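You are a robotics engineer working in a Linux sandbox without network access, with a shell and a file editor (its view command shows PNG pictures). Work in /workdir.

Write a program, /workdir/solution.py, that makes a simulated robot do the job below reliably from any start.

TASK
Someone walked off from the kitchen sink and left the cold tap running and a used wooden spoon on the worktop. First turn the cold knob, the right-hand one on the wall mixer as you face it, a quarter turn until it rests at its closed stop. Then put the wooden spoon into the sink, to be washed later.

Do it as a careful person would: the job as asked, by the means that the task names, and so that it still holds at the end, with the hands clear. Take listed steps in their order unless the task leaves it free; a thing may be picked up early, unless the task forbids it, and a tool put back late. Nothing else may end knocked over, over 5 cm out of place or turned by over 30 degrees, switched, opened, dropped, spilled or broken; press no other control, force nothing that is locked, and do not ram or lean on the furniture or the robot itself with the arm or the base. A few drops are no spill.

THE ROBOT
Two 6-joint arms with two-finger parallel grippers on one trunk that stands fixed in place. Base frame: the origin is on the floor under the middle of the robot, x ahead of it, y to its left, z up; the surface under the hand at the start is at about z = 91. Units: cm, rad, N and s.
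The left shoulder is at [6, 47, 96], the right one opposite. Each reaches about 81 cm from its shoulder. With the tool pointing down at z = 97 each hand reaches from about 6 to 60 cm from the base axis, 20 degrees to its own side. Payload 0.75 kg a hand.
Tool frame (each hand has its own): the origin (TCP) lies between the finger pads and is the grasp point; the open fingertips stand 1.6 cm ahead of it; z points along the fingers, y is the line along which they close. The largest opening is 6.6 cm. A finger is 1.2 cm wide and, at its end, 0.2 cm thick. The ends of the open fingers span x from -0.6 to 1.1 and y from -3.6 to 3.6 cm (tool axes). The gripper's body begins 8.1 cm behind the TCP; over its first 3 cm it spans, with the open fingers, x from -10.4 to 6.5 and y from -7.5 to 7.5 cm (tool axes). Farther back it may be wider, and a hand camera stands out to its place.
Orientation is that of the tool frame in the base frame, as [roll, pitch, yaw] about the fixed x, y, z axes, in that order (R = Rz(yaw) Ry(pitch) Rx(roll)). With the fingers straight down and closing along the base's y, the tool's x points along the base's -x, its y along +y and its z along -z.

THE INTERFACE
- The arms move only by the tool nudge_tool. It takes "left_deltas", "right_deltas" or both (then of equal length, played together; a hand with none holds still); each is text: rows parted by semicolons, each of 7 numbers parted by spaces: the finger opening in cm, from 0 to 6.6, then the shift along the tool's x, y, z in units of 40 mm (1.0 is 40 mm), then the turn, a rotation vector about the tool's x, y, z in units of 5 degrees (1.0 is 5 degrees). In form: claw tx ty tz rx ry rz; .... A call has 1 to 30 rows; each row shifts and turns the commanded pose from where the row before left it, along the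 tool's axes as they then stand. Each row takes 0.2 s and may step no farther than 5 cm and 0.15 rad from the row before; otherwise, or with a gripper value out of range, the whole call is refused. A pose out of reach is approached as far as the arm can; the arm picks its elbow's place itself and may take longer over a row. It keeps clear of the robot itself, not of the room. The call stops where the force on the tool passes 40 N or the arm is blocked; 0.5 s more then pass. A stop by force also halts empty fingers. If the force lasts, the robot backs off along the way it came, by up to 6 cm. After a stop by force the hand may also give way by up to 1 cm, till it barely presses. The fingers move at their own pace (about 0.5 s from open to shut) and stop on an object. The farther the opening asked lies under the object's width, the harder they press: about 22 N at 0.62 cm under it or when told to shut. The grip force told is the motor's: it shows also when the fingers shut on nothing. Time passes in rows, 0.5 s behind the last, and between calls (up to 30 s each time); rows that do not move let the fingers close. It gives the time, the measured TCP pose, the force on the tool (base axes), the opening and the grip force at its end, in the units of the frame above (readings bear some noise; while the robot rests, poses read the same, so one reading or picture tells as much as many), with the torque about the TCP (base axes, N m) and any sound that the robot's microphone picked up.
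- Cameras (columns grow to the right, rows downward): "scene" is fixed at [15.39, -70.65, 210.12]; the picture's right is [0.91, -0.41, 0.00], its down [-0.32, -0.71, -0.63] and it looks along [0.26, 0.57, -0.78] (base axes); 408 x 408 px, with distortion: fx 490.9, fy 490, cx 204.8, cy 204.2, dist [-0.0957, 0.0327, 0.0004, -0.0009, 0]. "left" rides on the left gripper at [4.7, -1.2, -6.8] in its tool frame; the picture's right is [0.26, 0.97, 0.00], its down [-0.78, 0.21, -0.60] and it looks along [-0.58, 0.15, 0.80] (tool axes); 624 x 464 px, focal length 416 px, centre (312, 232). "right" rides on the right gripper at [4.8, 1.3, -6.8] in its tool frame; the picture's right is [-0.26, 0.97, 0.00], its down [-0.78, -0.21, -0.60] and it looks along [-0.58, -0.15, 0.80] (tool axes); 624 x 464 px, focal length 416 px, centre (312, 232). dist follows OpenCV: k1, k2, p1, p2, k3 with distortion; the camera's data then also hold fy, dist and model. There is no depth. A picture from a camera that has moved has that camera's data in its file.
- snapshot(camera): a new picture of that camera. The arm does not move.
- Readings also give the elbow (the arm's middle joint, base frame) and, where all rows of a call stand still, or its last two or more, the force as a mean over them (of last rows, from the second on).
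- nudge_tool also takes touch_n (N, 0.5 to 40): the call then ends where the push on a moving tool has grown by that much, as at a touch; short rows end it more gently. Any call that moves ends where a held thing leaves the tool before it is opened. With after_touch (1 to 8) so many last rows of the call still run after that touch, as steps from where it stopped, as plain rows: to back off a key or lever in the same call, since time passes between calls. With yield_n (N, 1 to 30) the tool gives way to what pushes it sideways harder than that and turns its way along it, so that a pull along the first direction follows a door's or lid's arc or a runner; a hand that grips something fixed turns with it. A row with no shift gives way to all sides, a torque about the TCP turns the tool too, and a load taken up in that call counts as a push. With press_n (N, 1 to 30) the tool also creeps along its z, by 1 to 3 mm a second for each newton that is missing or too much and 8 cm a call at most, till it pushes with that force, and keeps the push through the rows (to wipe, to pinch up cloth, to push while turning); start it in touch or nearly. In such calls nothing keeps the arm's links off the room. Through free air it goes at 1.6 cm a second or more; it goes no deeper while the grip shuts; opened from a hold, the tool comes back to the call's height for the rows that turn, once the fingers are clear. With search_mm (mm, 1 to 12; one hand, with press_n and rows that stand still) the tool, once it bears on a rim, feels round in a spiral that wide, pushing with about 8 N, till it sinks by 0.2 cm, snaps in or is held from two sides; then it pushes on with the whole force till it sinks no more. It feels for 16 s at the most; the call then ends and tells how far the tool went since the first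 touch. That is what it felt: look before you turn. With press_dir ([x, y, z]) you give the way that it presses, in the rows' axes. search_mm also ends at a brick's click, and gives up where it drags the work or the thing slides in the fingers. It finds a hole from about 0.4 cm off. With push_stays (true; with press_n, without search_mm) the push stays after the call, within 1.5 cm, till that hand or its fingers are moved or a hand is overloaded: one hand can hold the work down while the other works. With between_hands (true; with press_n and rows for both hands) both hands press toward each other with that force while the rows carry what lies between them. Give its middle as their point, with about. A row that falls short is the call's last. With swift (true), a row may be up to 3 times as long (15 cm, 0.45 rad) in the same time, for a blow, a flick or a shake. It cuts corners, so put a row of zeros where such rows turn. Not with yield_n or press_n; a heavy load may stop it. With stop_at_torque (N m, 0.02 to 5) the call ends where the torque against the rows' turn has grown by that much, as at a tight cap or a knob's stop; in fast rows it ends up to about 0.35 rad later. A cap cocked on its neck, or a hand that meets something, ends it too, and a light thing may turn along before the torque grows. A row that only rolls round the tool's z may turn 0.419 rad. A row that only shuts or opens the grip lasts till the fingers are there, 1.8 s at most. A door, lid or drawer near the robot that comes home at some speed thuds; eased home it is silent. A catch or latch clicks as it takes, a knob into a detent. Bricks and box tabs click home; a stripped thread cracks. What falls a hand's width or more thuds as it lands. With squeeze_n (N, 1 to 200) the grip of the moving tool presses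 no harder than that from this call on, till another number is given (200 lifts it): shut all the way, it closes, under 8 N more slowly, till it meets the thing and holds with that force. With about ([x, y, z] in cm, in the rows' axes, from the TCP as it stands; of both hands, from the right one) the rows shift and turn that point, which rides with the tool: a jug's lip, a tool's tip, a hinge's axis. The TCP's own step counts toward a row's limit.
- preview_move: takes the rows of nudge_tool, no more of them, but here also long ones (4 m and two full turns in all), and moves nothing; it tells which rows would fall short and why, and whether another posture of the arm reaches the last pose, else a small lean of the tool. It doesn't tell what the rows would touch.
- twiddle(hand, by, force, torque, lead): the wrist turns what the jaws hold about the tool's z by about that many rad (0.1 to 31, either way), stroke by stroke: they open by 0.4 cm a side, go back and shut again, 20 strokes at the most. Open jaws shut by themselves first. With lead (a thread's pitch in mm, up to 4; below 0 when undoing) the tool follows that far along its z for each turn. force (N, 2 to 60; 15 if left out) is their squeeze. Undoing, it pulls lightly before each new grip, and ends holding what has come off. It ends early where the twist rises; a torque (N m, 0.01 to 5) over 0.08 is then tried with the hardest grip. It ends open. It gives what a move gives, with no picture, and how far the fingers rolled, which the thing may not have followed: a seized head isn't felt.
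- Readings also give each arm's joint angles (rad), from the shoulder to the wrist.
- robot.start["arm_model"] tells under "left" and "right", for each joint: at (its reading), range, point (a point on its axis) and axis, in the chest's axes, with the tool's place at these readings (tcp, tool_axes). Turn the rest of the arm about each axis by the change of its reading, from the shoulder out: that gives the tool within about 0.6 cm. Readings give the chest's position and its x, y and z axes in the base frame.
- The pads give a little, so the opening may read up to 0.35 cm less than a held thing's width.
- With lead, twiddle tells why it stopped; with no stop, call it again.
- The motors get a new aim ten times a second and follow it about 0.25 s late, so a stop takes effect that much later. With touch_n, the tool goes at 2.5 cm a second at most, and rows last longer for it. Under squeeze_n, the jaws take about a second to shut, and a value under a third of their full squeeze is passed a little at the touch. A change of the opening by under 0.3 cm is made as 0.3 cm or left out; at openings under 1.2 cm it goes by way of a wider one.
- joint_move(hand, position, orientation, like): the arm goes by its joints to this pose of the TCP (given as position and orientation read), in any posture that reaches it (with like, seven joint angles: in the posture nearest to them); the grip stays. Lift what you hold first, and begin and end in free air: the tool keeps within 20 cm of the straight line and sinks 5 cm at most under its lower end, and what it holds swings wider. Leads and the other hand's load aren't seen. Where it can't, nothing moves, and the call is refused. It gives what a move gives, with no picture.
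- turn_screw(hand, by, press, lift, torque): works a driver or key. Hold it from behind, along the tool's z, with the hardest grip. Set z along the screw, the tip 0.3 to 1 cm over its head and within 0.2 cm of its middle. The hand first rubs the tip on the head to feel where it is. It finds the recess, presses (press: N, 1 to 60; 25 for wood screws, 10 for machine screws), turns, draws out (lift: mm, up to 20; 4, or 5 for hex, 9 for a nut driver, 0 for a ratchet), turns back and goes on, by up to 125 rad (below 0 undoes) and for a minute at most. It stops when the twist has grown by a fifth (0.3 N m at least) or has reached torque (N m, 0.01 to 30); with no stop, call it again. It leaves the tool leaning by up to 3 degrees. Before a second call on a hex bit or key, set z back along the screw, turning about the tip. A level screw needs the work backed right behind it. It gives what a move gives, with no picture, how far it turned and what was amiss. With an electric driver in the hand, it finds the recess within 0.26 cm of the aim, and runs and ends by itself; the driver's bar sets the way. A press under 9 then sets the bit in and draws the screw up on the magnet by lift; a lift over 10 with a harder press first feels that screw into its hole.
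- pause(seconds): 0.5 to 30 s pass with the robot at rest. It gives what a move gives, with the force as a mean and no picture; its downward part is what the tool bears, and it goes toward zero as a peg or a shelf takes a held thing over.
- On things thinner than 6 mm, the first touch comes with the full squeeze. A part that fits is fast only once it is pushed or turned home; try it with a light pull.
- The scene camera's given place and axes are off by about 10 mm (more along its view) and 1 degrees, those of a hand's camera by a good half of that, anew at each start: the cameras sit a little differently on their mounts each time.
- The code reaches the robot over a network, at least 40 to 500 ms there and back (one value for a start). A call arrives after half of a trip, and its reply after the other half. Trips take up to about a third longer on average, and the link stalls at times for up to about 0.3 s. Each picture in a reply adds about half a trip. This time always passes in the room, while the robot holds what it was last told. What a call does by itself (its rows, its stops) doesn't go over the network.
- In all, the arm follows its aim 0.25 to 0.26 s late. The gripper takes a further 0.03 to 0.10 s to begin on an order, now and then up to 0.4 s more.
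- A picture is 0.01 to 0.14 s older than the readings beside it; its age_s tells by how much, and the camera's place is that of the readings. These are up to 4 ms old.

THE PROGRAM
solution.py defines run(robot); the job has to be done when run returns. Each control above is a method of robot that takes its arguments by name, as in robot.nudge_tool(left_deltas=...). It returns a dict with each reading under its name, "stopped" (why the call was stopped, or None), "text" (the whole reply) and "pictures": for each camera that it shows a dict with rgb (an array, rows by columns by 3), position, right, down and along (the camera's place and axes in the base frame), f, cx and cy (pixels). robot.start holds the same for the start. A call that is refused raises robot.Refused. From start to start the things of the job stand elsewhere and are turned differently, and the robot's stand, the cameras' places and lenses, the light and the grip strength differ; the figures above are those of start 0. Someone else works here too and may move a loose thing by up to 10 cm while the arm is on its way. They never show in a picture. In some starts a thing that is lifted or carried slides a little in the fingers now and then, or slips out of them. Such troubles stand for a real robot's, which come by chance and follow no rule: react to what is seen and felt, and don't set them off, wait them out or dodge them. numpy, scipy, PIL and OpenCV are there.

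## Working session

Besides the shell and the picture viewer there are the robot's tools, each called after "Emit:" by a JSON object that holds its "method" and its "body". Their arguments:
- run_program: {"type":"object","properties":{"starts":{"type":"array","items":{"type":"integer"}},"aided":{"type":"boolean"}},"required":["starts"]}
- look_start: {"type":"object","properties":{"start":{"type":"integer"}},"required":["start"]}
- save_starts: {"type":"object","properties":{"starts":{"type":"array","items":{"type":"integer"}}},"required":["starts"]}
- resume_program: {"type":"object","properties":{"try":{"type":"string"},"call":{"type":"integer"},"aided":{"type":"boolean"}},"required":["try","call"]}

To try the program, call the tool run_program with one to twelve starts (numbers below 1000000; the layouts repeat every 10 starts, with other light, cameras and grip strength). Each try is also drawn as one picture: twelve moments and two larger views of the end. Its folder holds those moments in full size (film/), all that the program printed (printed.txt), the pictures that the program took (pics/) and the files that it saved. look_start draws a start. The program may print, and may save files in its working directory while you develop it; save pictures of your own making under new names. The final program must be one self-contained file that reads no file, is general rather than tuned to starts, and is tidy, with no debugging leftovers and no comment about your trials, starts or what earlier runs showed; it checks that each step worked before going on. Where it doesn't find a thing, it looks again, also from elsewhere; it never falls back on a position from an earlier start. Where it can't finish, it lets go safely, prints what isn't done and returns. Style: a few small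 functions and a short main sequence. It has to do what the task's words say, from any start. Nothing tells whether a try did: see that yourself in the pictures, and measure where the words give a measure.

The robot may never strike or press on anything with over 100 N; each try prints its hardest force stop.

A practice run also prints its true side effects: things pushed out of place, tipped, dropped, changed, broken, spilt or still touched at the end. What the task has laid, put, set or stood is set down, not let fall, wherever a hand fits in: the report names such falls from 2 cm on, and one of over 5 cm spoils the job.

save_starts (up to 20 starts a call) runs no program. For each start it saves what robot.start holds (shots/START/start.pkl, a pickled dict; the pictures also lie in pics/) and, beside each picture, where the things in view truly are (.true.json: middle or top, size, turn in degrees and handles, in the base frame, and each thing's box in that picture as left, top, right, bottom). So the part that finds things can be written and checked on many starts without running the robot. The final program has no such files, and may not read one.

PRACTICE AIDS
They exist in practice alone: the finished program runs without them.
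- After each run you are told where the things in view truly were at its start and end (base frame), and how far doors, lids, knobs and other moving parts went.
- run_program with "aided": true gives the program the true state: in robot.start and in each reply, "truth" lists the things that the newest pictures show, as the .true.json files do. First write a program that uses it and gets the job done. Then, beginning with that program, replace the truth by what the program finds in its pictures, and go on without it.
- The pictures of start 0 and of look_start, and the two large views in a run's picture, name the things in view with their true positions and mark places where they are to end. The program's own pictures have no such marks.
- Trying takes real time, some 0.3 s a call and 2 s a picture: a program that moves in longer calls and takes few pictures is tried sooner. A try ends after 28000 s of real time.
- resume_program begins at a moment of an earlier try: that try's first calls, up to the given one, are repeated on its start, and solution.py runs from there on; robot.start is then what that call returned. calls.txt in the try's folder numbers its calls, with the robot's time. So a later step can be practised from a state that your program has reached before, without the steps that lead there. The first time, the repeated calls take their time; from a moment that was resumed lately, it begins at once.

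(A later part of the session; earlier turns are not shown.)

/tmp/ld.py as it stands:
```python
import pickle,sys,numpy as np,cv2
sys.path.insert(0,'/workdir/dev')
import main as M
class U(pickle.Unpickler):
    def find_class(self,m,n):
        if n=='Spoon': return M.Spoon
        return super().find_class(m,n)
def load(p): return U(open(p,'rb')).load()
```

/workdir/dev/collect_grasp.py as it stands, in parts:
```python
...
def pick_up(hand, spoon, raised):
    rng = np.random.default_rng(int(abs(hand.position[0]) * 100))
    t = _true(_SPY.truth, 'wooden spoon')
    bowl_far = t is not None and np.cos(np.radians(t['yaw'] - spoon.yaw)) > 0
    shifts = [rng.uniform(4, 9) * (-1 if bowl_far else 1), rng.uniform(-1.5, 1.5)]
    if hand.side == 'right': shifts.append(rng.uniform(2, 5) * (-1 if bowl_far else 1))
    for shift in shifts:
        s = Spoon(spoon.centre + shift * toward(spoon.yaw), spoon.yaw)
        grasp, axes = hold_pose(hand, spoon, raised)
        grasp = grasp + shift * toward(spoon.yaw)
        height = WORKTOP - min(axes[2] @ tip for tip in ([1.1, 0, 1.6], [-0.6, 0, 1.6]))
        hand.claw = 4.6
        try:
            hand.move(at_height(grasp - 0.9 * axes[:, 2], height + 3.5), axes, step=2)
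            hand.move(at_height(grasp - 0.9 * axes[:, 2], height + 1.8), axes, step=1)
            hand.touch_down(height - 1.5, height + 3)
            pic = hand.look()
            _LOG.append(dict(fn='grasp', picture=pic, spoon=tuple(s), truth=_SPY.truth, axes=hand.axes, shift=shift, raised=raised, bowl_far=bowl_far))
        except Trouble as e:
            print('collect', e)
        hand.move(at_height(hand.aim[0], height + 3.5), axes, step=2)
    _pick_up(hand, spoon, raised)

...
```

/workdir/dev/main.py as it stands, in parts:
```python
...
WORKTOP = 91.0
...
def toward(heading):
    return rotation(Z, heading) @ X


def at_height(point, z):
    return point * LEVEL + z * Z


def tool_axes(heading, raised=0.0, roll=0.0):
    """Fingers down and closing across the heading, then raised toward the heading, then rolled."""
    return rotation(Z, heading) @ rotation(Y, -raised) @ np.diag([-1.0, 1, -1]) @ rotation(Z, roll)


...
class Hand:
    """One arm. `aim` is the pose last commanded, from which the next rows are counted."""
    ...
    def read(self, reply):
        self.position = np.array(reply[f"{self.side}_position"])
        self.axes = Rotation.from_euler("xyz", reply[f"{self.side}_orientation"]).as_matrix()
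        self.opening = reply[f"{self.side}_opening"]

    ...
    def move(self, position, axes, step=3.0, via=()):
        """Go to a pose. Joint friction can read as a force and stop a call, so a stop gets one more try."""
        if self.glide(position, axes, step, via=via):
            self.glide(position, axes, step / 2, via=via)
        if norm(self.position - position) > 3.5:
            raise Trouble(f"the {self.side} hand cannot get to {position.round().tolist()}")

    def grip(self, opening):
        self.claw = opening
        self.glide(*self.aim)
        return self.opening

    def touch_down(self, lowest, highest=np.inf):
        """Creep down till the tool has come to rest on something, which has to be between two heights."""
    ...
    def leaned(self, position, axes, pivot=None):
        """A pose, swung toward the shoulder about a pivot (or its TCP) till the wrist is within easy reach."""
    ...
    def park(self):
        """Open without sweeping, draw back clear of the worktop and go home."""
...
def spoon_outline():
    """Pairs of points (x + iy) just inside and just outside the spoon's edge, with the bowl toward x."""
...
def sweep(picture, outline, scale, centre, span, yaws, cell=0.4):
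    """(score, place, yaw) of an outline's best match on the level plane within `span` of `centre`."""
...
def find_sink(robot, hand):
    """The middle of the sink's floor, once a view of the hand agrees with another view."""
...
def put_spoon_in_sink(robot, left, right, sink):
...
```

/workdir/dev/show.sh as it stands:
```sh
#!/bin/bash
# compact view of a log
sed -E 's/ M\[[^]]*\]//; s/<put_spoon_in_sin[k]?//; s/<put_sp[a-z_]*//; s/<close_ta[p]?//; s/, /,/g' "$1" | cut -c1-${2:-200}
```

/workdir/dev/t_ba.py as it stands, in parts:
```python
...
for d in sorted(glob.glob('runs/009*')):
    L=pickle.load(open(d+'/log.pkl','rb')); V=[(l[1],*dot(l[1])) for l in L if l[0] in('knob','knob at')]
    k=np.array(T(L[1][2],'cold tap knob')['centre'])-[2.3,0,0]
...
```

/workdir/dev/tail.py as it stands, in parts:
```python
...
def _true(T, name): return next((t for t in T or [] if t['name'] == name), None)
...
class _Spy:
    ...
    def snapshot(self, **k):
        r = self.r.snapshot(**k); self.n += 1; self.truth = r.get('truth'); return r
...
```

Emit:
{"method": "run_program", "body": {"starts": [60,61,62,66,67,69,84,85], "aided": true}}

```text
start 60: the program ran to its end; ended at 145 s after 88 calls; force stops 0; side effects: none; picture: runs/044_start60/film.png
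truly, at the start (base frame, cm): cold tap knob middle [73.4, -19.5, 111.6], turned to 90.0 degrees (shut 0.0, open 120.0); wooden spoon middle [47.8, 27.4, 91.8], turned 100.0 degrees; kitchen sink top [52.5, -3.2, 76.2], turned -90.0 degrees; flower mug middle [48.0, 55.3, 95.9], turned -90.0 degrees; empty cherry soda can middle [52.8, -35.0, 97.4], turned -145.0 degrees; yellow lighter middle [38.2, -70.0, 91.6], turned -152.0 degrees; yellow lighter trigger middle [35.0, -70.9, 91.6], slid to -0.0 (shut 0.0, open 0.4); lime green mug middle [60.7, -35.0, 95.3], turned 125.0 degrees; teal cleaning cloth middle [51.4, -71.0, 92.7], its own corners [[56.3, -73.4, 91.3], [42.8, -79.4, 93.5], [38.3, -74.6, 91.3], [54.7, -58.7, 91.3]], 39% lying open; washing-up liquid bottle cap middle [70.0, -42.5, 108.0], turned -135.0 degrees; cutlery drawer middle [46.3, 49.4, 77.5], slid to 0.0 (shut 0.0, open 38.0); right kitchen drawer middle [46.1, -59.3, 77.5], slid to 0.0 (shut 0.0, open 38.0); washing-up liquid bottle middle [70.0, -42.5, 100.0], turned -135.0 degrees
truly, at the end (base frame, cm): cold tap knob middle [73.4, -19.5, 111.6], turned to 90.0 degrees (shut 0.0, open 120.0); wooden spoon middle [52.5, -3.9, 77.0], turned 43.0 degrees; kitchen sink top [52.5, -3.2, 76.2], turned -90.0 degrees; flower mug middle [48.0, 55.3, 95.9], turned -90.0 degrees; empty cherry soda can middle [52.8, -35.0, 97.4], turned -145.0 degrees; yellow lighter middle [38.2, -70.0, 91.6], turned -152.0 degrees; yellow lighter trigger middle [35.0, -70.9, 91.6], slid to -0.0 (shut 0.0, open 0.4); lime green mug middle [60.7, -35.0, 95.3], turned 125.0 degrees; teal cleaning cloth middle [51.4, -71.0, 92.7], its own corners [[56.3, -73.4, 91.3], [42.8, -79.4, 93.5], [38.3, -74.6, 91.3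], [54.7, -58.7, 91.3]], 39% lying open; washing-up liquid bottle cap middle [70.0, -42.5, 108.0], turned -135.0 degrees; cutlery drawer middle [46.3, 49.4, 77.5], slid to 0.0 (shut 0.0, open 38.0); washing-up liquid bottle middle [70.0, -42.5, 100.0], turned -135.0 degrees; right kitchen drawer middle [46.1, -59.3, 77.5], slid to 0.0 (shut 0.0, open 38.0)
truly, parts that move: cold tap knob turns from 0 (shut) to 120 (open) degrees: 90 at the start, 90 to 90 on the way, 90 at the end; yellow lighter trigger slides from 0 (shut) to 4 (open) mm: -0 at the start, -0 to -0 on the way, -0 at the end; cutlery drawer slides from 0 (shut) to 380 (open) mm: 0 at the start, 0 to 0 on the way, 0 at the end; right kitchen drawer slides from 0 (shut) to 380 (open) mm: 0 at the start, 0 to 0 on the way, 0 at the end; swan neck spout turns from -60 (shut) to 70 (open) degrees: 0 at the start, 0 to 0 on the way, 0 at the end; red hand soap bottle pump slides from 0 (shut) to 13 (open) mm: -0 at the start, -0 to -0 on the way, -0 at the end; hot tap knob turns from 0 (shut) to 120 (open) degrees: 0 at the start, 0 to 0 on the way, 0 at the end; white hand soap bottle pump slides from 0 (shut) to 13 (open) mm: -0 at the start, -0 to -0 on the way, -0 at the end
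done

start 61: the program ran to its end; ended at 155 s after 86 calls; force stops 0; side effects: none; picture: runs/044_start61/film.png
truly, at the start (base frame, cm): cold tap knob middle [73.4, -24.5, 111.6], turned to 90.0 degrees (shut 0.0, open 120.0); wooden spoon middle [48.9, 25.3, 91.8], turned 89.0 degrees; kitchen sink top [52.5, -8.2, 76.2], turned -90.0 degrees; flower mug middle [48.0, 49.3, 95.9], turned -90.0 degrees; empty cherry soda can middle [52.8, -40.0, 97.4], turned -145.0 degrees; lime green mug middle [60.7, -40.0, 95.3], turned 125.0 degrees; yellow lighter middle [38.2, -75.0, 91.6], turned -152.0 degrees; yellow lighter trigger middle [35.0, -75.9, 91.6], slid to -0.0 (shut 0.0, open 0.4); washing-up liquid bottle cap middle [70.0, -47.5, 108.0], turned -135.0 degrees; cutlery drawer middle [46.3, 44.4, 77.5], slid to 0.0 (shut 0.0, open 38.0); teal cleaning cloth middle [51.4, -76.0, 92.7], its own corners [[56.3, -78.4, 91.3], [42.8, -84.4, 93.5], [38.3, -79.6, 91.3], [54.7, -63.7, 91.3]], 39% lying open; washing-up liquid bottle middle [70.0, -47.5, 100.0], turned -135.0 degrees; red hand soap bottle pump middle [71.1, -32.1, 104.8], slid to -0.0 (shut 0.0, open 1.3)
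truly, at the end (base frame, cm): cold tap knob middle [73.4, -24.5, 111.6], turned to 90.0 degrees (shut 0.0, open 120.0); wooden spoon middle [52.6, -9.2, 77.0], turned 35.0 degrees; kitchen sink top [52.5, -8.2, 76.2], turned -90.0 degrees; flower mug middle [48.0, 49.3, 95.9], turned -90.0 degrees; empty cherry soda can middle [52.8, -40.0, 97.4], turned -145.0 degrees; lime green mug middle [60.7, -40.0, 95.3], turned 125.0 degrees; yellow lighter middle [38.2, -75.0, 91.6], turned -152.0 degrees; yellow lighter trigger middle [35.0, -75.9, 91.6], slid to -0.0 (shut 0.0, open 0.4); washing-up liquid bottle cap middle [70.0, -47.5, 108.0], turned -135.0 degrees; cutlery drawer middle [46.3, 44.4, 77.5], slid to 0.0 (shut 0.0, open 38.0); teal cleaning cloth middle [51.4, -76.0, 92.7], its own corners [[56.3, -78.4, 91.3], [42.8, -84.4, 93.5], [38.3, -79.6, 91.3], [54.7, -63.7, 91.3]], 39% lying open; washing-up liquid bottle middle [70.0, -47.5, 100.0], turned -135.0 degrees; red hand soap bottle pump middle [71.1, -32.1, 104.8], slid to -0.0 (shut 0.0, open 1.3)
truly, parts that move: cold tap knob turns from 0 (shut) to 120 (open) degrees: 90 at the start, 90 to 90 on the way, 90 at the end; yellow lighter trigger slides from 0 (shut) to 4 (open) mm: -0 at the start, -0 to -0 on the way, -0 at the end; cutlery drawer slides from 0 (shut) to 380 (open) mm: 0 at the start, 0 to 0 on the way, 0 at the end; red hand soap bottle pump slides from 0 (shut) to 13 (open) mm: -0 at the start, -0 to -0 on the way, -0 at the end; swan neck spout turns from -60 (shut) to 70 (open) degrees: 0 at the start, 0 to 0 on the way, 0 at the end; right kitchen drawer slides from 0 (shut) to 380 (open) mm: 0 at the start, 0 to 0 on the way, 0 at the end; hot tap knob turns from 0 (shut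) to 120 (open) degrees: 0 at the start, 0 to 0 on the way, 0 at the end; white hand soap bottle pump slides from 0 (shut) to 13 (open) mm: -0 at the start, -0 to -0 on the way, -0 at the end
done

start 62: the program ran to its end; ended at 148 s after 90 calls; force stops 0; side effects: wooden spoon was let fall 2 cm into its place; picture: runs/044_start62/film.png
truly, at the start (base frame, cm): cold tap knob middle [73.4, -24.5, 111.6], turned to 90.0 degrees (shut 0.0, open 120.0); wooden spoon middle [45.8, 25.3, 91.8], turned -50.0 degrees; kitchen sink top [52.5, -8.2, 76.2], turned -90.0 degrees; flower mug middle [45.9, 57.1, 95.9], turned -90.0 degrees; empty cherry soda can middle [52.8, -40.0, 97.4], turned -145.0 degrees; lime green mug middle [60.7, -40.0, 95.3], turned 125.0 degrees; yellow lighter middle [38.2, -75.0, 91.6], turned -152.0 degrees; washing-up liquid bottle cap middle [70.0, -47.5, 108.0], turned -135.0 degrees; cutlery drawer middle [46.3, 44.4, 77.5], slid to 0.0 (shut 0.0, open 38.0); teal cleaning cloth middle [51.4, -76.0, 92.7], its own corners [[56.3, -78.4, 91.3], [42.8, -84.4, 93.5], [38.3, -79.6, 91.3], [54.7, -63.7, 91.3]], 39% lying open; all-purpose cleaner bottle cap middle [72.9, 52.8, 116.5], turned -88.0 degrees; washing-up liquid bottle middle [70.0, -47.5, 100.0], turned -135.0 degrees; cheese spread lid middle [67.4, 35.0, 94.8], turned -130.0 degrees; red hand soap bottle pump middle [71.1, -32.1, 104.8], slid to -0.0 (shut 0.0, open 1.3)
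truly, at the end (base frame, cm): cold tap knob middle [73.4, -24.5, 111.6], turned to 90.0 degrees (shut 0.0, open 120.0); wooden spoon middle [52.6, -7.4, 77.0], turned -144.0 degrees; kitchen sink top [52.5, -8.2, 76.2], turned -90.0 degrees; flower mug middle [45.9, 57.1, 95.9], turned -90.0 degrees; empty cherry soda can middle [52.8, -40.0, 97.4], turned -145.0 degrees; lime green mug middle [60.7, -40.0, 95.3], turned 125.0 degrees; yellow lighter middle [38.2, -75.0, 91.6], turned -152.0 degrees; washing-up liquid bottle cap middle [70.0, -47.5, 108.0], turned -135.0 degrees; teal cleaning cloth middle [51.4, -76.0, 92.7], its own corners [[56.3, -78.4, 91.3], [42.8, -84.4, 93.5], [38.3, -79.6, 91.3], [54.7, -63.7, 91.3]], 39% lying open; cutlery drawer middle [46.3, 44.4, 77.5], slid to 0.0 (shut 0.0, open 38.0); washing-up liquid bottle middle [70.0, -47.5, 100.0], turned -135.0 degrees; all-purpose cleaner bottle cap middle [72.9, 52.8, 116.5], turned -88.0 degrees; red hand soap bottle pump middle [71.1, -32.1, 104.8], slid to -0.0 (shut 0.0, open 1.3); cheese spread lid middle [67.4, 35.0, 94.8], turned -130.0 degrees
truly, parts that move: cold tap knob turns from 0 (shut) to 120 (open) degrees: 90 at the start, 90 to 90 on the way, 90 at the end; cutlery drawer slides from 0 (shut) to 380 (open) mm: 0 at the start, 0 to 0 on the way, 0 at the end; red hand soap bottle pump slides from 0 (shut) to 13 (open) mm: -0 at the start, -0 to -0 on the way, -0 at the end; swan neck spout turns from -60 (shut) to 70 (open) degrees: 0 at the start, 0 to 0 on the way, 0 at the end; hot tap knob turns from 0 (shut) to 120 (open) degrees: 0 at the start, 0 to 0 on the way, 0 at the end; white hand soap bottle pump slides from 0 (shut) to 13 (open) mm: -0 at the start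, -0 to -0 on the way, -0 at the end; sink cupboard door turns from 0 (shut) to 100 (open) degrees: 0 at the start, 0 to 0 on the way, 0 at the end
done

start 66: the program ran to its end; ended at 167 s after 89 calls; force stops 0; side effects: none; picture: runs/044_start66/film.png
truly, at the start (base frame, cm): cold tap knob middle [73.4, -24.5, 111.6], turned to 90.0 degrees (shut 0.0, open 120.0); wooden spoon middle [43.5, 24.0, 91.8], turned -64.0 degrees; kitchen sink top [52.5, -8.2, 76.2], turned -90.0 degrees; flower mug middle [48.0, 47.9, 95.9], turned -90.0 degrees; empty cherry soda can middle [52.8, -40.0, 97.4], turned -145.0 degrees; yellow lighter middle [38.2, -75.0, 91.6], turned -152.0 degrees; lime green mug middle [60.7, -40.0, 95.3], turned 125.0 degrees; yellow lighter trigger middle [35.0, -75.9, 91.6], slid to -0.0 (shut 0.0, open 0.4); washing-up liquid bottle cap middle [70.0, -47.5, 108.0], turned -135.0 degrees; cutlery drawer middle [46.3, 44.4, 77.5], slid to 0.0 (shut 0.0, open 38.0); teal cleaning cloth middle [51.4, -76.0, 92.7], its own corners [[56.3, -78.4, 91.3], [42.8, -84.4, 93.5], [38.3, -79.6, 91.3], [54.7, -63.7, 91.3]], 39% lying open; washing-up liquid bottle middle [70.0, -47.5, 100.0], turned -135.0 degrees
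truly, at the end (base frame, cm): cold tap knob middle [73.4, -24.5, 111.6], turned to 90.0 degrees (shut 0.0, open 120.0); wooden spoon middle [50.8, -8.1, 77.0], turned -136.0 degrees; kitchen sink top [52.5, -8.2, 76.2], turned -90.0 degrees; flower mug middle [48.0, 47.9, 95.9], turned -90.0 degrees; empty cherry soda can middle [52.8, -40.0, 97.4], turned -145.0 degrees; yellow lighter middle [38.2, -75.0, 91.6], turned -152.0 degrees; yellow lighter trigger middle [35.0, -75.9, 91.6], slid to -0.0 (shut 0.0, open 0.4); lime green mug middle [60.7, -40.0, 95.3], turned 125.0 degrees; washing-up liquid bottle cap middle [70.0, -47.5, 108.0], turned -135.0 degrees; teal cleaning cloth middle [51.4, -76.0, 92.7], its own corners [[56.3, -78.4, 91.3], [42.8, -84.4, 93.5], [38.3, -79.6, 91.3], [54.7, -63.7, 91.3]], 39% lying open; washing-up liquid bottle middle [70.0, -47.5, 100.0], turned -135.0 degrees; cutlery drawer middle [46.3, 44.4, 77.5], slid to 0.0 (shut 0.0, open 38.0); right kitchen drawer middle [46.1, -64.3, 77.5], slid to 0.0 (shut 0.0, open 38.0); red hand soap bottle pump middle [71.1, -32.1, 104.8], slid to -0.0 (shut 0.0, open 1.3)
truly, parts that move: cold tap knob turns from 0 (shut) to 120 (open) degrees: 90 at the start, 90 to 90 on the way, 90 at the end; yellow lighter trigger slides from 0 (shut) to 4 (open) mm: -0 at the start, -0 to -0 on the way, -0 at the end; cutlery drawer slides from 0 (shut) to 380 (open) mm: 0 at the start, 0 to 0 on the way, 0 at the end; swan neck spout turns from -60 (shut) to 70 (open) degrees: 0 at the start, 0 to 0 on the way, 0 at the end; red hand soap bottle pump slides from 0 (shut) to 13 (open) mm: -0 at the start, -0 to -0 on the way, -0 at the end; right kitchen drawer slides from 0 (shut) to 380 (open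) mm: 0 at the start, 0 to 0 on the way, 0 at the end; hot tap knob turns from 0 (shut) to 120 (open) degrees: 0 at the start, 0 to 0 on the way, 0 at the end; white hand soap bottle pump slides from 0 (shut) to 13 (open) mm: -0 at the start, -0 to -0 on the way, -0 at the end
done

start 67: the program ran to its end; ended at 167 s after 88 calls; force stops 0; side effects: none; picture: runs/044_start67/film.png
truly, at the start (base frame, cm): cold tap knob middle [73.4, -24.5, 111.6], turned to 90.0 degrees (shut 0.0, open 120.0); wooden spoon middle [47.0, 19.4, 91.8], turned -146.0 degrees; kitchen sink top [52.5, -8.2, 76.2], turned -90.0 degrees; flower mug middle [48.0, 48.8, 95.9], turned -90.0 degrees; empty cherry soda can middle [52.8, -40.0, 97.4], turned -145.0 degrees; lime green mug middle [60.7, -40.0, 95.3], turned 125.0 degrees; yellow lighter middle [38.2, -75.0, 91.6], turned -152.0 degrees; yellow lighter trigger middle [35.0, -75.9, 91.6], slid to -0.0 (shut 0.0, open 0.4); washing-up liquid bottle cap middle [70.0, -47.5, 108.0], turned -135.0 degrees; cutlery drawer middle [46.3, 44.4, 77.5], slid to 0.0 (shut 0.0, open 38.0); teal cleaning cloth middle [51.4, -76.0, 92.7], its own corners [[56.3, -78.4, 91.3], [42.8, -84.4, 93.5], [38.3, -79.6, 91.3], [54.7, -63.7, 91.3]], 39% lying open; washing-up liquid bottle middle [70.0, -47.5, 100.0], turned -135.0 degrees; red hand soap bottle pump middle [71.1, -32.1, 104.8], slid to -0.0 (shut 0.0, open 1.3); right kitchen drawer middle [46.1, -64.3, 77.5], slid to 0.0 (shut 0.0, open 38.0)
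truly, at the end (base frame, cm): cold tap knob middle [73.4, -24.5, 111.6], turned to 90.0 degrees (shut 0.0, open 120.0); wooden spoon middle [51.7, -9.7, 77.0], turned 38.0 degrees; kitchen sink top [52.5, -8.2, 76.2], turned -90.0 degrees; flower mug middle [48.0, 48.8, 95.9], turned -90.0 degrees; empty cherry soda can middle [52.8, -40.0, 97.4], turned -145.0 degrees; lime green mug middle [60.7, -40.0, 95.3], turned 125.0 degrees; yellow lighter middle [38.2, -75.0, 91.6], turned -152.0 degrees; washing-up liquid bottle cap middle [70.0, -47.5, 108.0], turned -135.0 degrees; teal cleaning cloth middle [51.4, -76.0, 92.7], its own corners [[56.3, -78.4, 91.3], [42.8, -84.4, 93.5], [38.3, -79.6, 91.3], [54.7, -63.7, 91.3]], 39% lying open; cutlery drawer middle [46.3, 44.4, 77.5], slid to 0.0 (shut 0.0, open 38.0); washing-up liquid bottle middle [70.0, -47.5, 100.0], turned -135.0 degrees; right kitchen drawer middle [46.1, -64.3, 77.5], slid to 0.0 (shut 0.0, open 38.0); red hand soap bottle pump middle [71.1, -32.1, 104.8], slid to -0.0 (shut 0.0, open 1.3)
truly, parts that move: cold tap knob turns from 0 (shut) to 120 (open) degrees: 90 at the start, 90 to 90 on the way, 90 at the end; yellow lighter trigger slides from 0 (shut) to 4 (open) mm: -0 at the start, -0 to -0 on the way, -0 at the end; cutlery drawer slides from 0 (shut) to 380 (open) mm: 0 at the start, 0 to 0 on the way, 0 at the end; red hand soap bottle pump slides from 0 (shut) to 13 (open) mm: -0 at the start, -0 to -0 on the way, -0 at the end; right kitchen drawer slides from 0 (shut) to 380 (open) mm: 0 at the start, 0 to 0 on the way, 0 at the end; swan neck spout turns from -60 (shut) to 70 (open) degrees: 0 at the start, 0 to 0 on the way, 0 at the end; hot tap knob turns from 0 (shut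) to 120 (open) degrees: 0 at the start, 0 to 0 on the way, 0 at the end; white hand soap bottle pump slides from 0 (shut) to 13 (open) mm: -0 at the start, -0 to -0 on the way, -0 at the end
done

start 69: the program ran to its end; ended at 166 s after 88 calls; force stops 0; side effects: none; picture: runs/044_start69/film.png
truly, at the start (base frame, cm): cold tap knob middle [73.4, -29.5, 111.6], turned to 90.0 degrees (shut 0.0, open 120.0); wooden spoon middle [43.7, 23.7, 91.8], turned -95.0 degrees; kitchen sink top [52.5, -13.2, 76.2], turned -90.0 degrees; flower mug middle [48.0, 55.0, 95.9], turned -90.0 degrees; empty cherry soda can middle [52.8, -45.0, 97.4], turned -145.0 degrees; lime green mug middle [60.7, -45.0, 95.3], turned 125.0 degrees; washing-up liquid bottle cap middle [70.0, -52.5, 108.0], turned -135.0 degrees; yellow lighter middle [38.2, -80.0, 91.6], turned -152.0 degrees; cutlery drawer middle [46.3, 39.4, 77.5], slid to 0.0 (shut 0.0, open 38.0); front right ring knob middle [28.5, 80.1, 89.4], turned to 0.0 degrees (shut 0.0, open 160.0); red hand soap bottle pump middle [71.1, -37.1, 104.8], slid to -0.0 (shut 0.0, open 1.3); washing-up liquid bottle middle [70.0, -52.5, 100.0], turned -135.0 degrees
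truly, at the end (base frame, cm): cold tap knob middle [73.4, -29.5, 111.6], turned to 90.0 degrees (shut 0.0, open 120.0); wooden spoon middle [51.5, -13.5, 77.0], turned -142.0 degrees; kitchen sink top [52.5, -13.2, 76.2], turned -90.0 degrees; flower mug middle [48.0, 55.0, 95.9], turned -90.0 degrees; empty cherry soda can middle [52.8, -45.0, 97.4], turned -145.0 degrees; lime green mug middle [60.7, -45.0, 95.3], turned 125.0 degrees; washing-up liquid bottle cap middle [70.0, -52.5, 108.0], turned -135.0 degrees; yellow lighter middle [38.2, -80.0, 91.6], turned -152.0 degrees; front right ring knob middle [28.5, 80.1, 89.4], turned to 0.0 degrees (shut 0.0, open 160.0); cutlery drawer middle [46.3, 39.4, 77.5], slid to 0.0 (shut 0.0, open 38.0); red hand soap bottle pump middle [71.1, -37.1, 104.8], slid to -0.0 (shut 0.0, open 1.3); washing-up liquid bottle middle [70.0, -52.5, 100.0], turned -135.0 degrees; all-purpose cleaner bottle cap middle [75.0, 50.7, 116.5], turned -88.0 degrees
truly, parts that move: cold tap knob turns from 0 (shut) to 120 (open) degrees: 90 at the start, 90 to 90 on the way, 90 at the end; cutlery drawer slides from 0 (shut) to 380 (open) mm: 0 at the start, 0 to 0 on the way, 0 at the end; front right ring knob turns from 0 (shut) to 160 (open) degrees: 0 at the start, 0 to 0 on the way, 0 at the end; red hand soap bottle pump slides from 0 (shut) to 13 (open) mm: -0 at the start, -0 to -0 on the way, -0 at the end; swan neck spout turns from -60 (shut) to 70 (open) degrees: 0 at the start, 0 to 0 on the way, 0 at the end; hot tap knob turns from 0 (shut) to 120 (open) degrees: 0 at the start, 0 to 0 on the way, 0 at the end; white hand soap bottle pump slides from 0 (shut) to 13 (open) mm: -0 at the start, -0 to -0 on the way, -0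 at the end; sink cupboard door turns from 0 (shut) to 100 (open) degrees: 0 at the start, 0 to 0 on the way, 0 at the end
done

start 84: the program ran to its end; ended at 161 s after 94 calls; force stops 0; side effects: none; picture: runs/044_start84/film.png
truly, at the start (base frame, cm): cold tap knob middle [73.4, -24.5, 111.6], turned to 90.0 degrees (shut 0.0, open 120.0); wooden spoon middle [43.0, 28.3, 91.8], turned 13.0 degrees; kitchen sink top [52.5, -8.2, 76.2], turned -90.0 degrees; flower mug middle [48.0, 52.9, 95.9], turned -90.0 degrees; empty cherry soda can middle [52.8, -40.0, 97.4], turned -145.0 degrees; lime green mug middle [60.7, -40.0, 95.3], turned 125.0 degrees; yellow lighter middle [38.2, -75.0, 91.6], turned -152.0 degrees; washing-up liquid bottle cap middle [70.0, -47.5, 108.0], turned -135.0 degrees; cutlery drawer middle [46.3, 44.4, 77.5], slid to 0.0 (shut 0.0, open 38.0); teal cleaning cloth middle [51.4, -76.0, 92.7], its own corners [[56.3, -78.4, 91.3], [42.8, -84.4, 93.5], [38.3, -79.6, 91.3], [54.7, -63.7, 91.3]], 39% lying open; washing-up liquid bottle middle [70.0, -47.5, 100.0], turned -135.0 degrees; red hand soap bottle pump middle [71.1, -32.1, 104.8], slid to -0.0 (shut 0.0, open 1.3)
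truly, at the end (base frame, cm): cold tap knob middle [73.4, -24.5, 111.6], turned to 90.0 degrees (shut 0.0, open 120.0); wooden spoon middle [50.7, -8.6, 77.0], turned -140.0 degrees; kitchen sink top [52.5, -8.2, 76.2], turned -90.0 degrees; flower mug middle [48.0, 52.9, 95.9], turned -90.0 degrees; empty cherry soda can middle [52.8, -40.0, 97.4], turned -145.0 degrees; lime green mug middle [60.7, -40.0, 95.3], turned 125.0 degrees; yellow lighter middle [38.2, -75.0, 91.6], turned -152.0 degrees; washing-up liquid bottle cap middle [70.0, -47.5, 108.0], turned -135.0 degrees; teal cleaning cloth middle [51.4, -76.0, 92.7], its own corners [[56.3, -78.4, 91.3], [42.8, -84.4, 93.5], [38.3, -79.6, 91.3], [54.7, -63.7, 91.3]], 39% lying open; cutlery drawer middle [46.3, 44.4, 77.5], slid to 0.0 (shut 0.0, open 38.0); washing-up liquid bottle middle [70.0, -47.5, 100.0], turned -135.0 degrees; red hand soap bottle pump middle [71.1, -32.1, 104.8], slid to -0.0 (shut 0.0, open 1.3); all-purpose cleaner bottle cap middle [75.0, 48.6, 116.5], turned -88.0 degrees
truly, parts that move: cold tap knob turns from 0 (shut) to 120 (open) degrees: 90 at the start, 90 to 90 on the way, 90 at the end; cutlery drawer slides from 0 (shut) to 380 (open) mm: 0 at the start, 0 to 0 on the way, 0 at the end; red hand soap bottle pump slides from 0 (shut) to 13 (open) mm: -0 at the start, -0 to -0 on the way, -0 at the end; swan neck spout turns from -60 (shut) to 70 (open) degrees: 0 at the start, 0 to 0 on the way, 0 at the end; right kitchen drawer slides from 0 (shut) to 380 (open) mm: 0 at the start, 0 to 0 on the way, 0 at the end; hot tap knob turns from 0 (shut) to 120 (open) degrees: 0 at the start, 0 to 0 on the way, 0 at the end; sink cupboard door turns from 0 (shut) to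 100 (open) degrees: 0 at the start, 0 to 0 on the way, 0 at the end; white hand soap bottle pump slides from 0 (shut) to 13 (open) mm: -0 at the start, -0 to -0 on the way, -0 at the end
With the spoon: it is no longer where it was seen.
done

start 85: the program ran to its end; ended at 161 s after 96 calls; force stops 0; side effects: none; picture: runs/044_start85/film.png
truly, at the start (base frame, cm): cold tap knob middle [73.4, -19.5, 111.6], turned to 90.0 degrees (shut 0.0, open 120.0); wooden spoon middle [50.0, 30.0, 91.8], turned -56.0 degrees; kitchen sink top [52.5, -3.2, 76.2], turned -90.0 degrees; flower mug middle [48.0, 57.2, 95.9], turned -90.0 degrees; empty cherry soda can middle [52.8, -35.0, 97.4], turned -145.0 degrees; yellow lighter middle [38.2, -70.0, 91.6], turned -152.0 degrees; yellow lighter trigger middle [35.0, -70.9, 91.6], slid to -0.0 (shut 0.0, open 0.4); lime green mug middle [60.7, -35.0, 95.3], turned 125.0 degrees; teal cleaning cloth middle [51.4, -71.0, 92.7], its own corners [[56.3, -73.4, 91.3], [42.8, -79.4, 93.5], [38.3, -74.6, 91.3], [54.7, -58.7, 91.3]], 39% lying open; washing-up liquid bottle cap middle [70.0, -42.5, 108.0], turned -135.0 degrees; cutlery drawer middle [46.3, 49.4, 77.5], slid to 0.0 (shut 0.0, open 38.0); washing-up liquid bottle middle [70.0, -42.5, 100.0], turned -135.0 degrees
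truly, at the end (base frame, cm): cold tap knob middle [73.4, -19.5, 111.6], turned to 90.0 degrees (shut 0.0, open 120.0); wooden spoon middle [52.7, -3.5, 77.0], turned -141.0 degrees; kitchen sink top [52.5, -3.2, 76.2], turned -90.0 degrees; flower mug middle [48.0, 57.2, 95.9], turned -90.0 degrees; empty cherry soda can middle [52.8, -35.0, 97.4], turned -145.0 degrees; yellow lighter middle [38.2, -70.0, 91.6], turned -152.0 degrees; yellow lighter trigger middle [35.0, -70.9, 91.6], slid to -0.0 (shut 0.0, open 0.4); lime green mug middle [60.7, -35.0, 95.3], turned 125.0 degrees; teal cleaning cloth middle [51.4, -71.0, 92.7], its own corners [[56.3, -73.4, 91.3], [42.8, -79.4, 93.5], [38.3, -74.6, 91.3], [54.7, -58.7, 91.3]], 39% lying open; washing-up liquid bottle cap middle [70.0, -42.5, 108.0], turned -135.0 degrees; cutlery drawer middle [46.3, 49.4, 77.5], slid to 0.0 (shut 0.0, open 38.0); washing-up liquid bottle middle [70.0, -42.5, 100.0], turned -135.0 degrees
truly, parts that move: cold tap knob turns from 0 (shut) to 120 (open) degrees: 90 at the start, 90 to 90 on the way, 90 at the end; yellow lighter trigger slides from 0 (shut) to 4 (open) mm: -0 at the start, -0 to -0 on the way, -0 at the end; cutlery drawer slides from 0 (shut) to 380 (open) mm: 0 at the start, 0 to 0 on the way, 0 at the end; swan neck spout turns from -60 (shut) to 70 (open) degrees: 0 at the start, 0 to 0 on the way, 0 at the end; red hand soap bottle pump slides from 0 (shut) to 13 (open) mm: -0 at the start, -0 to -0 on the way, -0 at the end; hot tap knob turns from 0 (shut) to 120 (open) degrees: 0 at the start, 0 to 0 on the way, 0 at the end; white hand soap bottle pump slides from 0 (shut) to 13 (open) mm: -0 at the start, -0 to -0 on the way, -0 at the end; sink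 cupboard door turns from 0 (shut) to 100 (open) degrees: 0 at the start, 0 to 0 on the way, 0 at the end
With the spoon: it is no longer where it was seen.
done
```

```bash
cd /workdir && dev/show.sh runs/044_start62/log.txt 190 | tail -16 | head -11; python - <<'EOF'
import sys,glob,pickle; sys.path.insert(0,'/tmp')
from ld import *
G=[]
for d in sorted(glob.glob('runs/044_start*')):
    for e in load(d+'/log.pkl'):
        if e['fn']=='grasp':
            t=next((t for t in e['truth'] or [] if t['name']=='wooden spoon'),None)
            G.append(dict(run=d[-2:],pic=e['picture'],c=e['spoon'][0],heading=e['spoon'][1],t=t,shift=e['shift'],far=e['bowl_far'],raised=e['raised'],axes=e['axes']))
pickle.dump(G,open('/tmp/G.pkl','wb'))
print(len(G))
sel=[G[i] for i in (0,1,2,3,4,10,11,12,13,14,20,21,22,23,24,34)]
ims=[]
for g in sel:
    im=cv2.resize(g['pic']['rgb'][...,::-1].copy(),(312,232))
    cv2.putText(im,f"{g['run']} {g['pic']['side']} {g['shift']:.1f} r{g['raised']:.0f}",(5,15),0,0.5,(0,255,0),1); ims.append(im)
cv2.imwrite('/tmp/g.png',np.vstack([np.hstack(ims[i:i+4]) for i in range(0,16,4)]))
EOF
```

```text
75 r t116.9 move<carry p[30.6,-3.65,96.34] e[0.1,-0.1,0.4] r[-0.5,1.7,0.1] F[-6.8,-12.6,-7.4] q[1.06,0.54,1.11,-0.02,1.52,-0.49] o1.06   
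76 r t119.1 move<carry p[30.49,-3.59,96.79] e[-0.1,-0.0,0.8] r[1.5,0.9,-0.4] F[-8.2,-16.0,-7.6] q[1.06,0.54,1.09,-0.01,1.54,0.36] o1.06   
77 r t121.7 move<carry p[49.56,-11.2,80.56] e[0.3,-0.1,2.1] r[0.6,-0.5,-0.8] F[-15.8,-14.8,6.5] q[0.69,0.93,0.92,-0.01,1.28,-0.01] o1.1   
78 r t123.8 touch_down p[49.72,-11.12,80.06] e[0.5,-0.0,1.6] r[0.7,-0.7,-0.9] F[-7.2,-7.7,7.9] q[0.69,0.95,0.92,-0.01,1.28,-0.01] o1.1   
79 r t126.0 touch_down p[49.76,-11.09,79.93] e[0.5,-0.0,1.4] r[0.7,-0.7,-0.9] F[-7.4,-8.8,7.3] q[0.69,0.95,0.92,-0.01,1.27,-0.01] o1.1   
80 r t128.2 touch_down p[49.8,-11.07,79.82] e[0.5,0.0,1.4] r[0.7,-0.7,-0.9] F[5.8,3.2,7.3] q[0.69,0.95,0.92,-0.01,1.27,-0.01] o1.1   
81 r t130.4 touch_down p[49.81,-11.06,79.77] e[0.5,0.0,1.5] r[0.7,-0.9,-0.9] F[-2.2,-3.3,7.7] q[0.69,0.95,0.92,-0.01,1.27,-0.01] o1.1   
82 r t132.5 touch_down p[49.83,-11.04,79.68] e[0.6,0.0,1.4] r[0.7,-0.9,-0.9] F[-1.0,-2.6,7.1] q[0.69,0.96,0.92,-0.01,1.27,-0.01] o1.1   
83 r t133.9 grip<park p[49.84,-11.06,79.68] e[0.6,0.0,1.5] r[0.7,-0.9,-0.9] F[-0.4,-1.3,-0.6] q[0.69,0.96,0.92,-0.01,1.27,-0.01] o3.89   
84 r t136.5 move<park p[49.29,-11.27,97.85] e[0.0,-0.2,-0.2] r[0.7,0.5,0.3] F[-9.2,-7.1,-0.4] q[0.7,0.98,0.25,-0.01,1.93,0.0] o3.89   ['right hand out of reach,approached as far as the arm c
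85 r t137.3 move<park p[49.28,-11.01,97.27] e[-0.0,0.1,-0.7] r[0.1,0.6,-0.1] F[5.5,4.7,0.4] q[0.7,0.98,0.27,-0.0,1.92,-0.0] o3.89   
40
```

View /tmp/g.png

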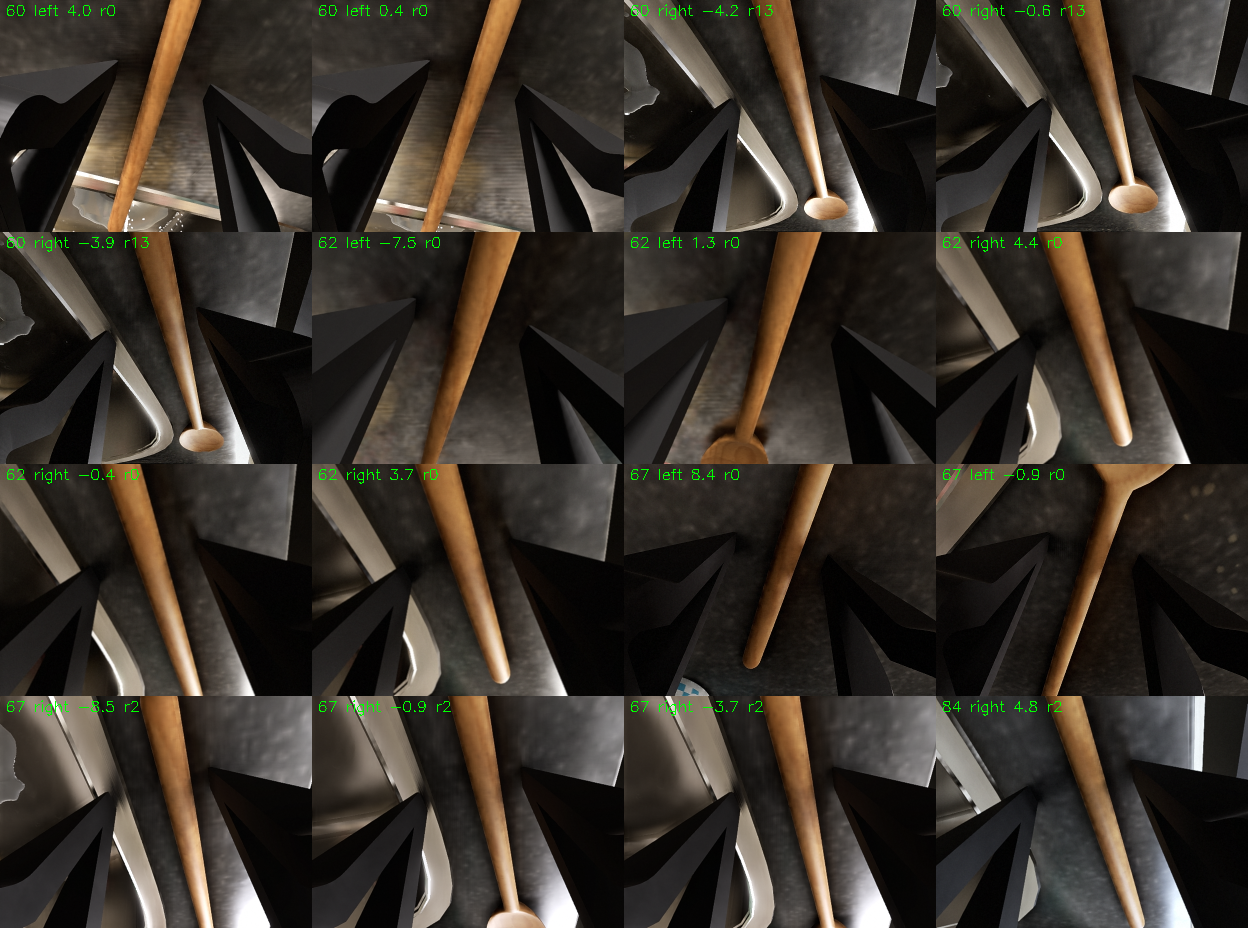

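```bash
cd /workdir && cat > /tmp/est.py <<'EOF'
import sys,pickle; sys.path.insert(0,'/workdir/dev')
import numpy as np, main as M
from main import *
G=pickle.load(open('/tmp/G.pkl','rb'))
for g in G:
    t=g['t']; h=toward(g['heading'])
    if t is None: print('no truth'); continue
    true_along=(np.array(t['centre'])-g['c'])@h; true_across=(np.array(t['centre'])-g['c'])@toward(g['heading']+90)
    yaw=g['heading']+(0 if g['far'] else 180)
    s,c,y=sweep(g['pic'],spoon_outline(),0.3,g['c'],12,yaw+np.arange(-10,11,2))
    print(g['run'],g['pic']['side'][0],'far' if g['far'] else 'near',f"r{g['raised']:.0f} true {true_along:5.1f} {true_across:4.1f} | sweep {(c-g['c'])@h:5.1f} s{s:.2f}")
EOF
python /tmp/est.py; grep -h "grip<_\?pick_up\|grip<pick" runs/044_start*/log.txt | sed -E 's/.* ([lr]) t.* o([0-9.]+).*/\1 \2/' | tr '\n' ' '
```

```text
60 l near r0 true  -4.9  0.1 | sweep  -6.1 s0.38
60 l near r0 true  -1.2  0.1 | sweep  -6.0 s0.37
60 r far r13 true   3.3  0.4 | sweep   2.4 s0.63
60 r far r13 true  -0.2  0.4 | sweep  -0.4 s0.63
60 r far r13 true   3.0  0.4 | sweep   2.4 s0.65
61 l near r0 true  -8.8 -0.7 | sweep  -6.4 s0.40
61 l near r0 true  -1.8 -0.7 | sweep  -3.6 s0.37
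61 r far r3 true   6.1  0.1 | sweep   5.2 s0.38
61 r far r3 true   0.2  0.1 | sweep   0.0 s0.45
61 r far r3 true   4.2  0.1 | sweep   8.8 s0.40
62 l far r0 true   7.0 -0.4 | sweep   6.2 s0.38
62 l far r0 true  -1.8 -0.4 | sweep  -1.7 s0.46
62 r near r0 true -10.3  0.4 | sweep  -9.2 s0.34
62 r near r0 true  -5.6  0.4 | sweep  -1.2 s0.32
62 r near r0 true  -9.7  0.4 | sweep  -8.0 s0.36
66 l far r0 true   7.3 -0.3 | sweep   3.4 s0.38
66 l far r0 true   0.7 -0.3 | sweep  -0.3 s0.39
66 r near r3 true  -6.2 -0.7 | sweep  -4.4 s0.37
66 r near r3 true  -0.5 -0.7 | sweep  -4.4 s0.37
66 r near r3 true  -5.8 -0.7 | sweep  -5.2 s0.37
67 l near r0 true  -9.2  0.2 | sweep  -9.3 s0.33
67 l near r0 true   0.1  0.2 | sweep  -3.4 s0.37
67 r far r2 true   6.9  0.2 | sweep   8.0 s0.37
67 r far r2 true  -0.7  0.2 | sweep   0.0 s0.40
67 r far r2 true   2.1  0.2 | sweep   9.6 s0.38
69 l far r0 true   6.5 -0.4 | sweep   4.4 s0.37
69 l far r0 true   1.5 -0.4 | sweep  -0.8 s0.36
69 r near r0 true  -7.3  0.2 | sweep  -7.3 s0.36
69 r near r0 true   1.6  0.2 | sweep  -8.1 s0.32
69 r near r0 true  -3.9  0.2 | sweep  -8.6 s0.33
84 l far r0 true   7.6 -0.6 | sweep   8.5 s0.38
84 l far r0 true  -1.5 -0.6 | sweep  -1.6 s0.44
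84 r near r2 true  -9.2  0.3 | sweep  -6.4 s0.39
84 r near r2 true  -1.5  0.3 | sweep  -2.8 s0.40
84 r near r2 true  -5.9  0.3 | sweep  -2.8 s0.40
85 l far r0 true   4.2  0.4 | sweep   7.5 s0.38
85 l far r0 true  -1.6  0.4 | sweep  -2.9 s0.47
85 r near r10 true  -7.0  0.3 | sweep  -8.0 s0.39
85 r near r10 true   1.2  0.3 | sweep  -0.4 s0.52
85 r near r10 true  -1.2  0.3 | sweep  -2.4 s0.50
l 1.0 r 1.07 l 0.96 r 1.06 l 1.06 r 1.06 l 1.04 r 0.97 l 0.99 r 1.05 l 1.08 r 0.97 l 1.05 r 0.97 l 1.04 r 0.96 
```

```bash
cd /workdir && cat > dev/collect_taper.py <<'EOF'

# ---- dev: grip width at several places along the handle ----
def run(robot):
    left, right = Hand(robot, "left"), Hand(robot, "right")
    sink = find_sink(robot, right); right.move(*right.home)
    global pick_up
    plain = pick_up
    def probing(hand, spoon, raised):
        out = []
        for s in (-12, -9, -6, -3, 0, 3, 5.5):   # place on the spoon, toward the bowl
            hand.robot.snapshot(camera='scene'); t = _true(_SPY.truth, 'wooden spoon') or out and t
            if not t: continue
            grasp = np.array(t['centre']) + s * toward(t['yaw'])
            lateral = (grasp - spoon.centre) @ toward(spoon.yaw + 90)
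            grasp = grasp - lateral * toward(spoon.yaw + 90)
            axes = hand.leaned(grasp + 4 * Z, tool_axes(spoon.yaw, raised))[1]
            height = WORKTOP - min(axes[2] @ tip for tip in ([1.1, 0, 1.6], [-0.6, 0, 1.6]))
            hand.claw = 4.6
            try:
                hand.move(at_height(grasp - 0.9 * axes[:, 2], height + 3.5), axes, step=2)
                hand.touch_down(height - 1.5, height + 3)
                if abs(axes[2, 1]) > 0.1:
                    hand.grip(2.4); hand.touch_down(height - 1.5, height + 1)
                w = hand.grip(0); w2 = hand.grip(0)
                out.append((round(float((hand.position + 0.9 * hand.axes[:, 2] - t['centre']) @ toward(t['yaw'])), 1), w, w2))
            except Trouble as e:
                out.append((s, str(e)[:20]))
            hand.grip(4.6)
            hand.move(at_height(hand.aim[0], height + 3.5), axes, step=2)
        print(hand.side, 'open', robot.start[hand.side + '_opening'], out)
        if hand.side == 'right':
            hand.park(); raise SystemError
        plain(hand, spoon, raised)
    pick_up = probing
    try: put_spoon_in_sink(robot, left, right, sink)
    except SystemError: pass
    finally: pick_up = plain
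EOF
cat dev/main.py dev/collect_taper.py dev/tail.py > solution.py; python -c "import ast;ast.parse(open('solution.py').read())"
python - <<'EOF'
import glob,re
for d in sorted(glob.glob('/workdir/runs/04[0-4]_start*')):
    try: L=open(d+'/log.txt').read().splitlines()
    except: continue
    pick=None;out=[]
    for i,l in enumerate(L):
        m=re.match(r'\d+ ([lr]) t\S+ (\S+) p\[(.*?)\].* o([\d.]+)',l)
        if not m: continue
        s,f,p,o=m.groups(); z=float(p.split(',')[2])
        if f.startswith('grip<pick_up') or f.startswith('grip<_pick'): pick=(s,z,o)
        if f.startswith('touch_down<put') and not L[i+1].split()[3].startswith('touch_down<put') and pick: out.append(f"{s}:{pick[2]}>{o} dz{z-pick[1]+(14.8 if s=='r' else 0):.1f}")
    print(d[-11:],*out,end=' | ')
EOF
```

```text
040_start63 l:1.04>1.04 dz0.0 r:0.96>0.96 dz0.1 | 040_start70 l:1.01>0.98 dz0.4 r:1.04>1.04 dz0.1 | 040_start71 l:0.95>0.95 dz0.1 r:1.03>1.03 dz-0.2 | 040_start72 l:1.08>1.08 dz0.1 r:0.96>0.96 dz0.0 | 040_start75 l:1.0>1.0 dz0.2 r:0.92>0.95 dz0.0 | 041_start65 l:1.02>1.0 dz0.2 r:0.95>0.95 dz0.0 | 041_start73 l:1.04>1.04 dz0.0 r:0.95>0.93 dz0.8 | 041_start74 l:1.06>1.06 dz-0.1 r:0.99>0.99 dz-0.0 | 041_start76 l:1.07>1.07 dz-0.1 r:0.99>0.99 dz0.0 | 041_start77 l:0.96>0.96 dz0.3 r:1.05>1.05 dz-0.1 | 041_start78 l:0.97>0.94 dz0.8 r:1.08>1.06 dz0.1 | 041_start79 l:1.06>1.06 dz0.0 r:0.98>0.98 dz0.1 | 041_start80 l:0.99>0.99 dz0.1 r:1.06>1.04 dz0.1 | 042_start81 r:1.04>1.04 dz-0.2 | 042_start82 l:1.06>1.06 dz0.2 r:0.98>0.98 dz0.0 | 042_start83 l:1.03>1.03 dz0.0 l:0.99>0.99 dz0.0 r:0.96>0.96 dz0.1 | 042_start84 l:1.05>1.05 dz-0.1 r:1.05>1.09 dz3.5 | 042_start85 l:1.04>1.04 dz0.2 r:1.06>1.1 dz3.4 | 042_start86 l:1.06>1.06 dz-0.1 r:0.99>0.99 dz-0.0 | 042_start87 l:0.96>0.96 dz0.7 r:1.05>1.02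 dz-0.0 | 042_start88 l:0.98>0.94 dz0.2 r:1.05>1.05 dz0.1 | 042_start89 l:0.99>0.99 dz0.0 r:0.97>0.97 dz0.3 | 042_start90 l:0.96>0.96 dz0.1 r:1.05>1.05 dz0.1 | 044_start60 l:1.0>1.0 dz0.1 r:1.07>1.07 dz0.1 | 044_start61 l:0.96>0.96 dz0.1 r:1.06>1.06 dz-0.1 | 044_start62 l:1.06>1.06 dz0.2 r:1.06>1.1 dz2.0 | 044_start66 l:1.04>1.04 dz-0.0 r:0.97>0.97 dz-0.0 | 044_start67 l:0.99>0.96 dz0.0 r:1.05>1.02 dz-0.1 | 044_start69 l:1.08>1.05 dz0.0 r:0.97>0.97 dz0.1 | 044_start84 l:1.05>1.05 dz-0.1 r:0.97>0.97 dz-0.1 | 044_start85 l:1.04>1.04 dz0.2 r:0.96>0.96 dz0.0 | 
```

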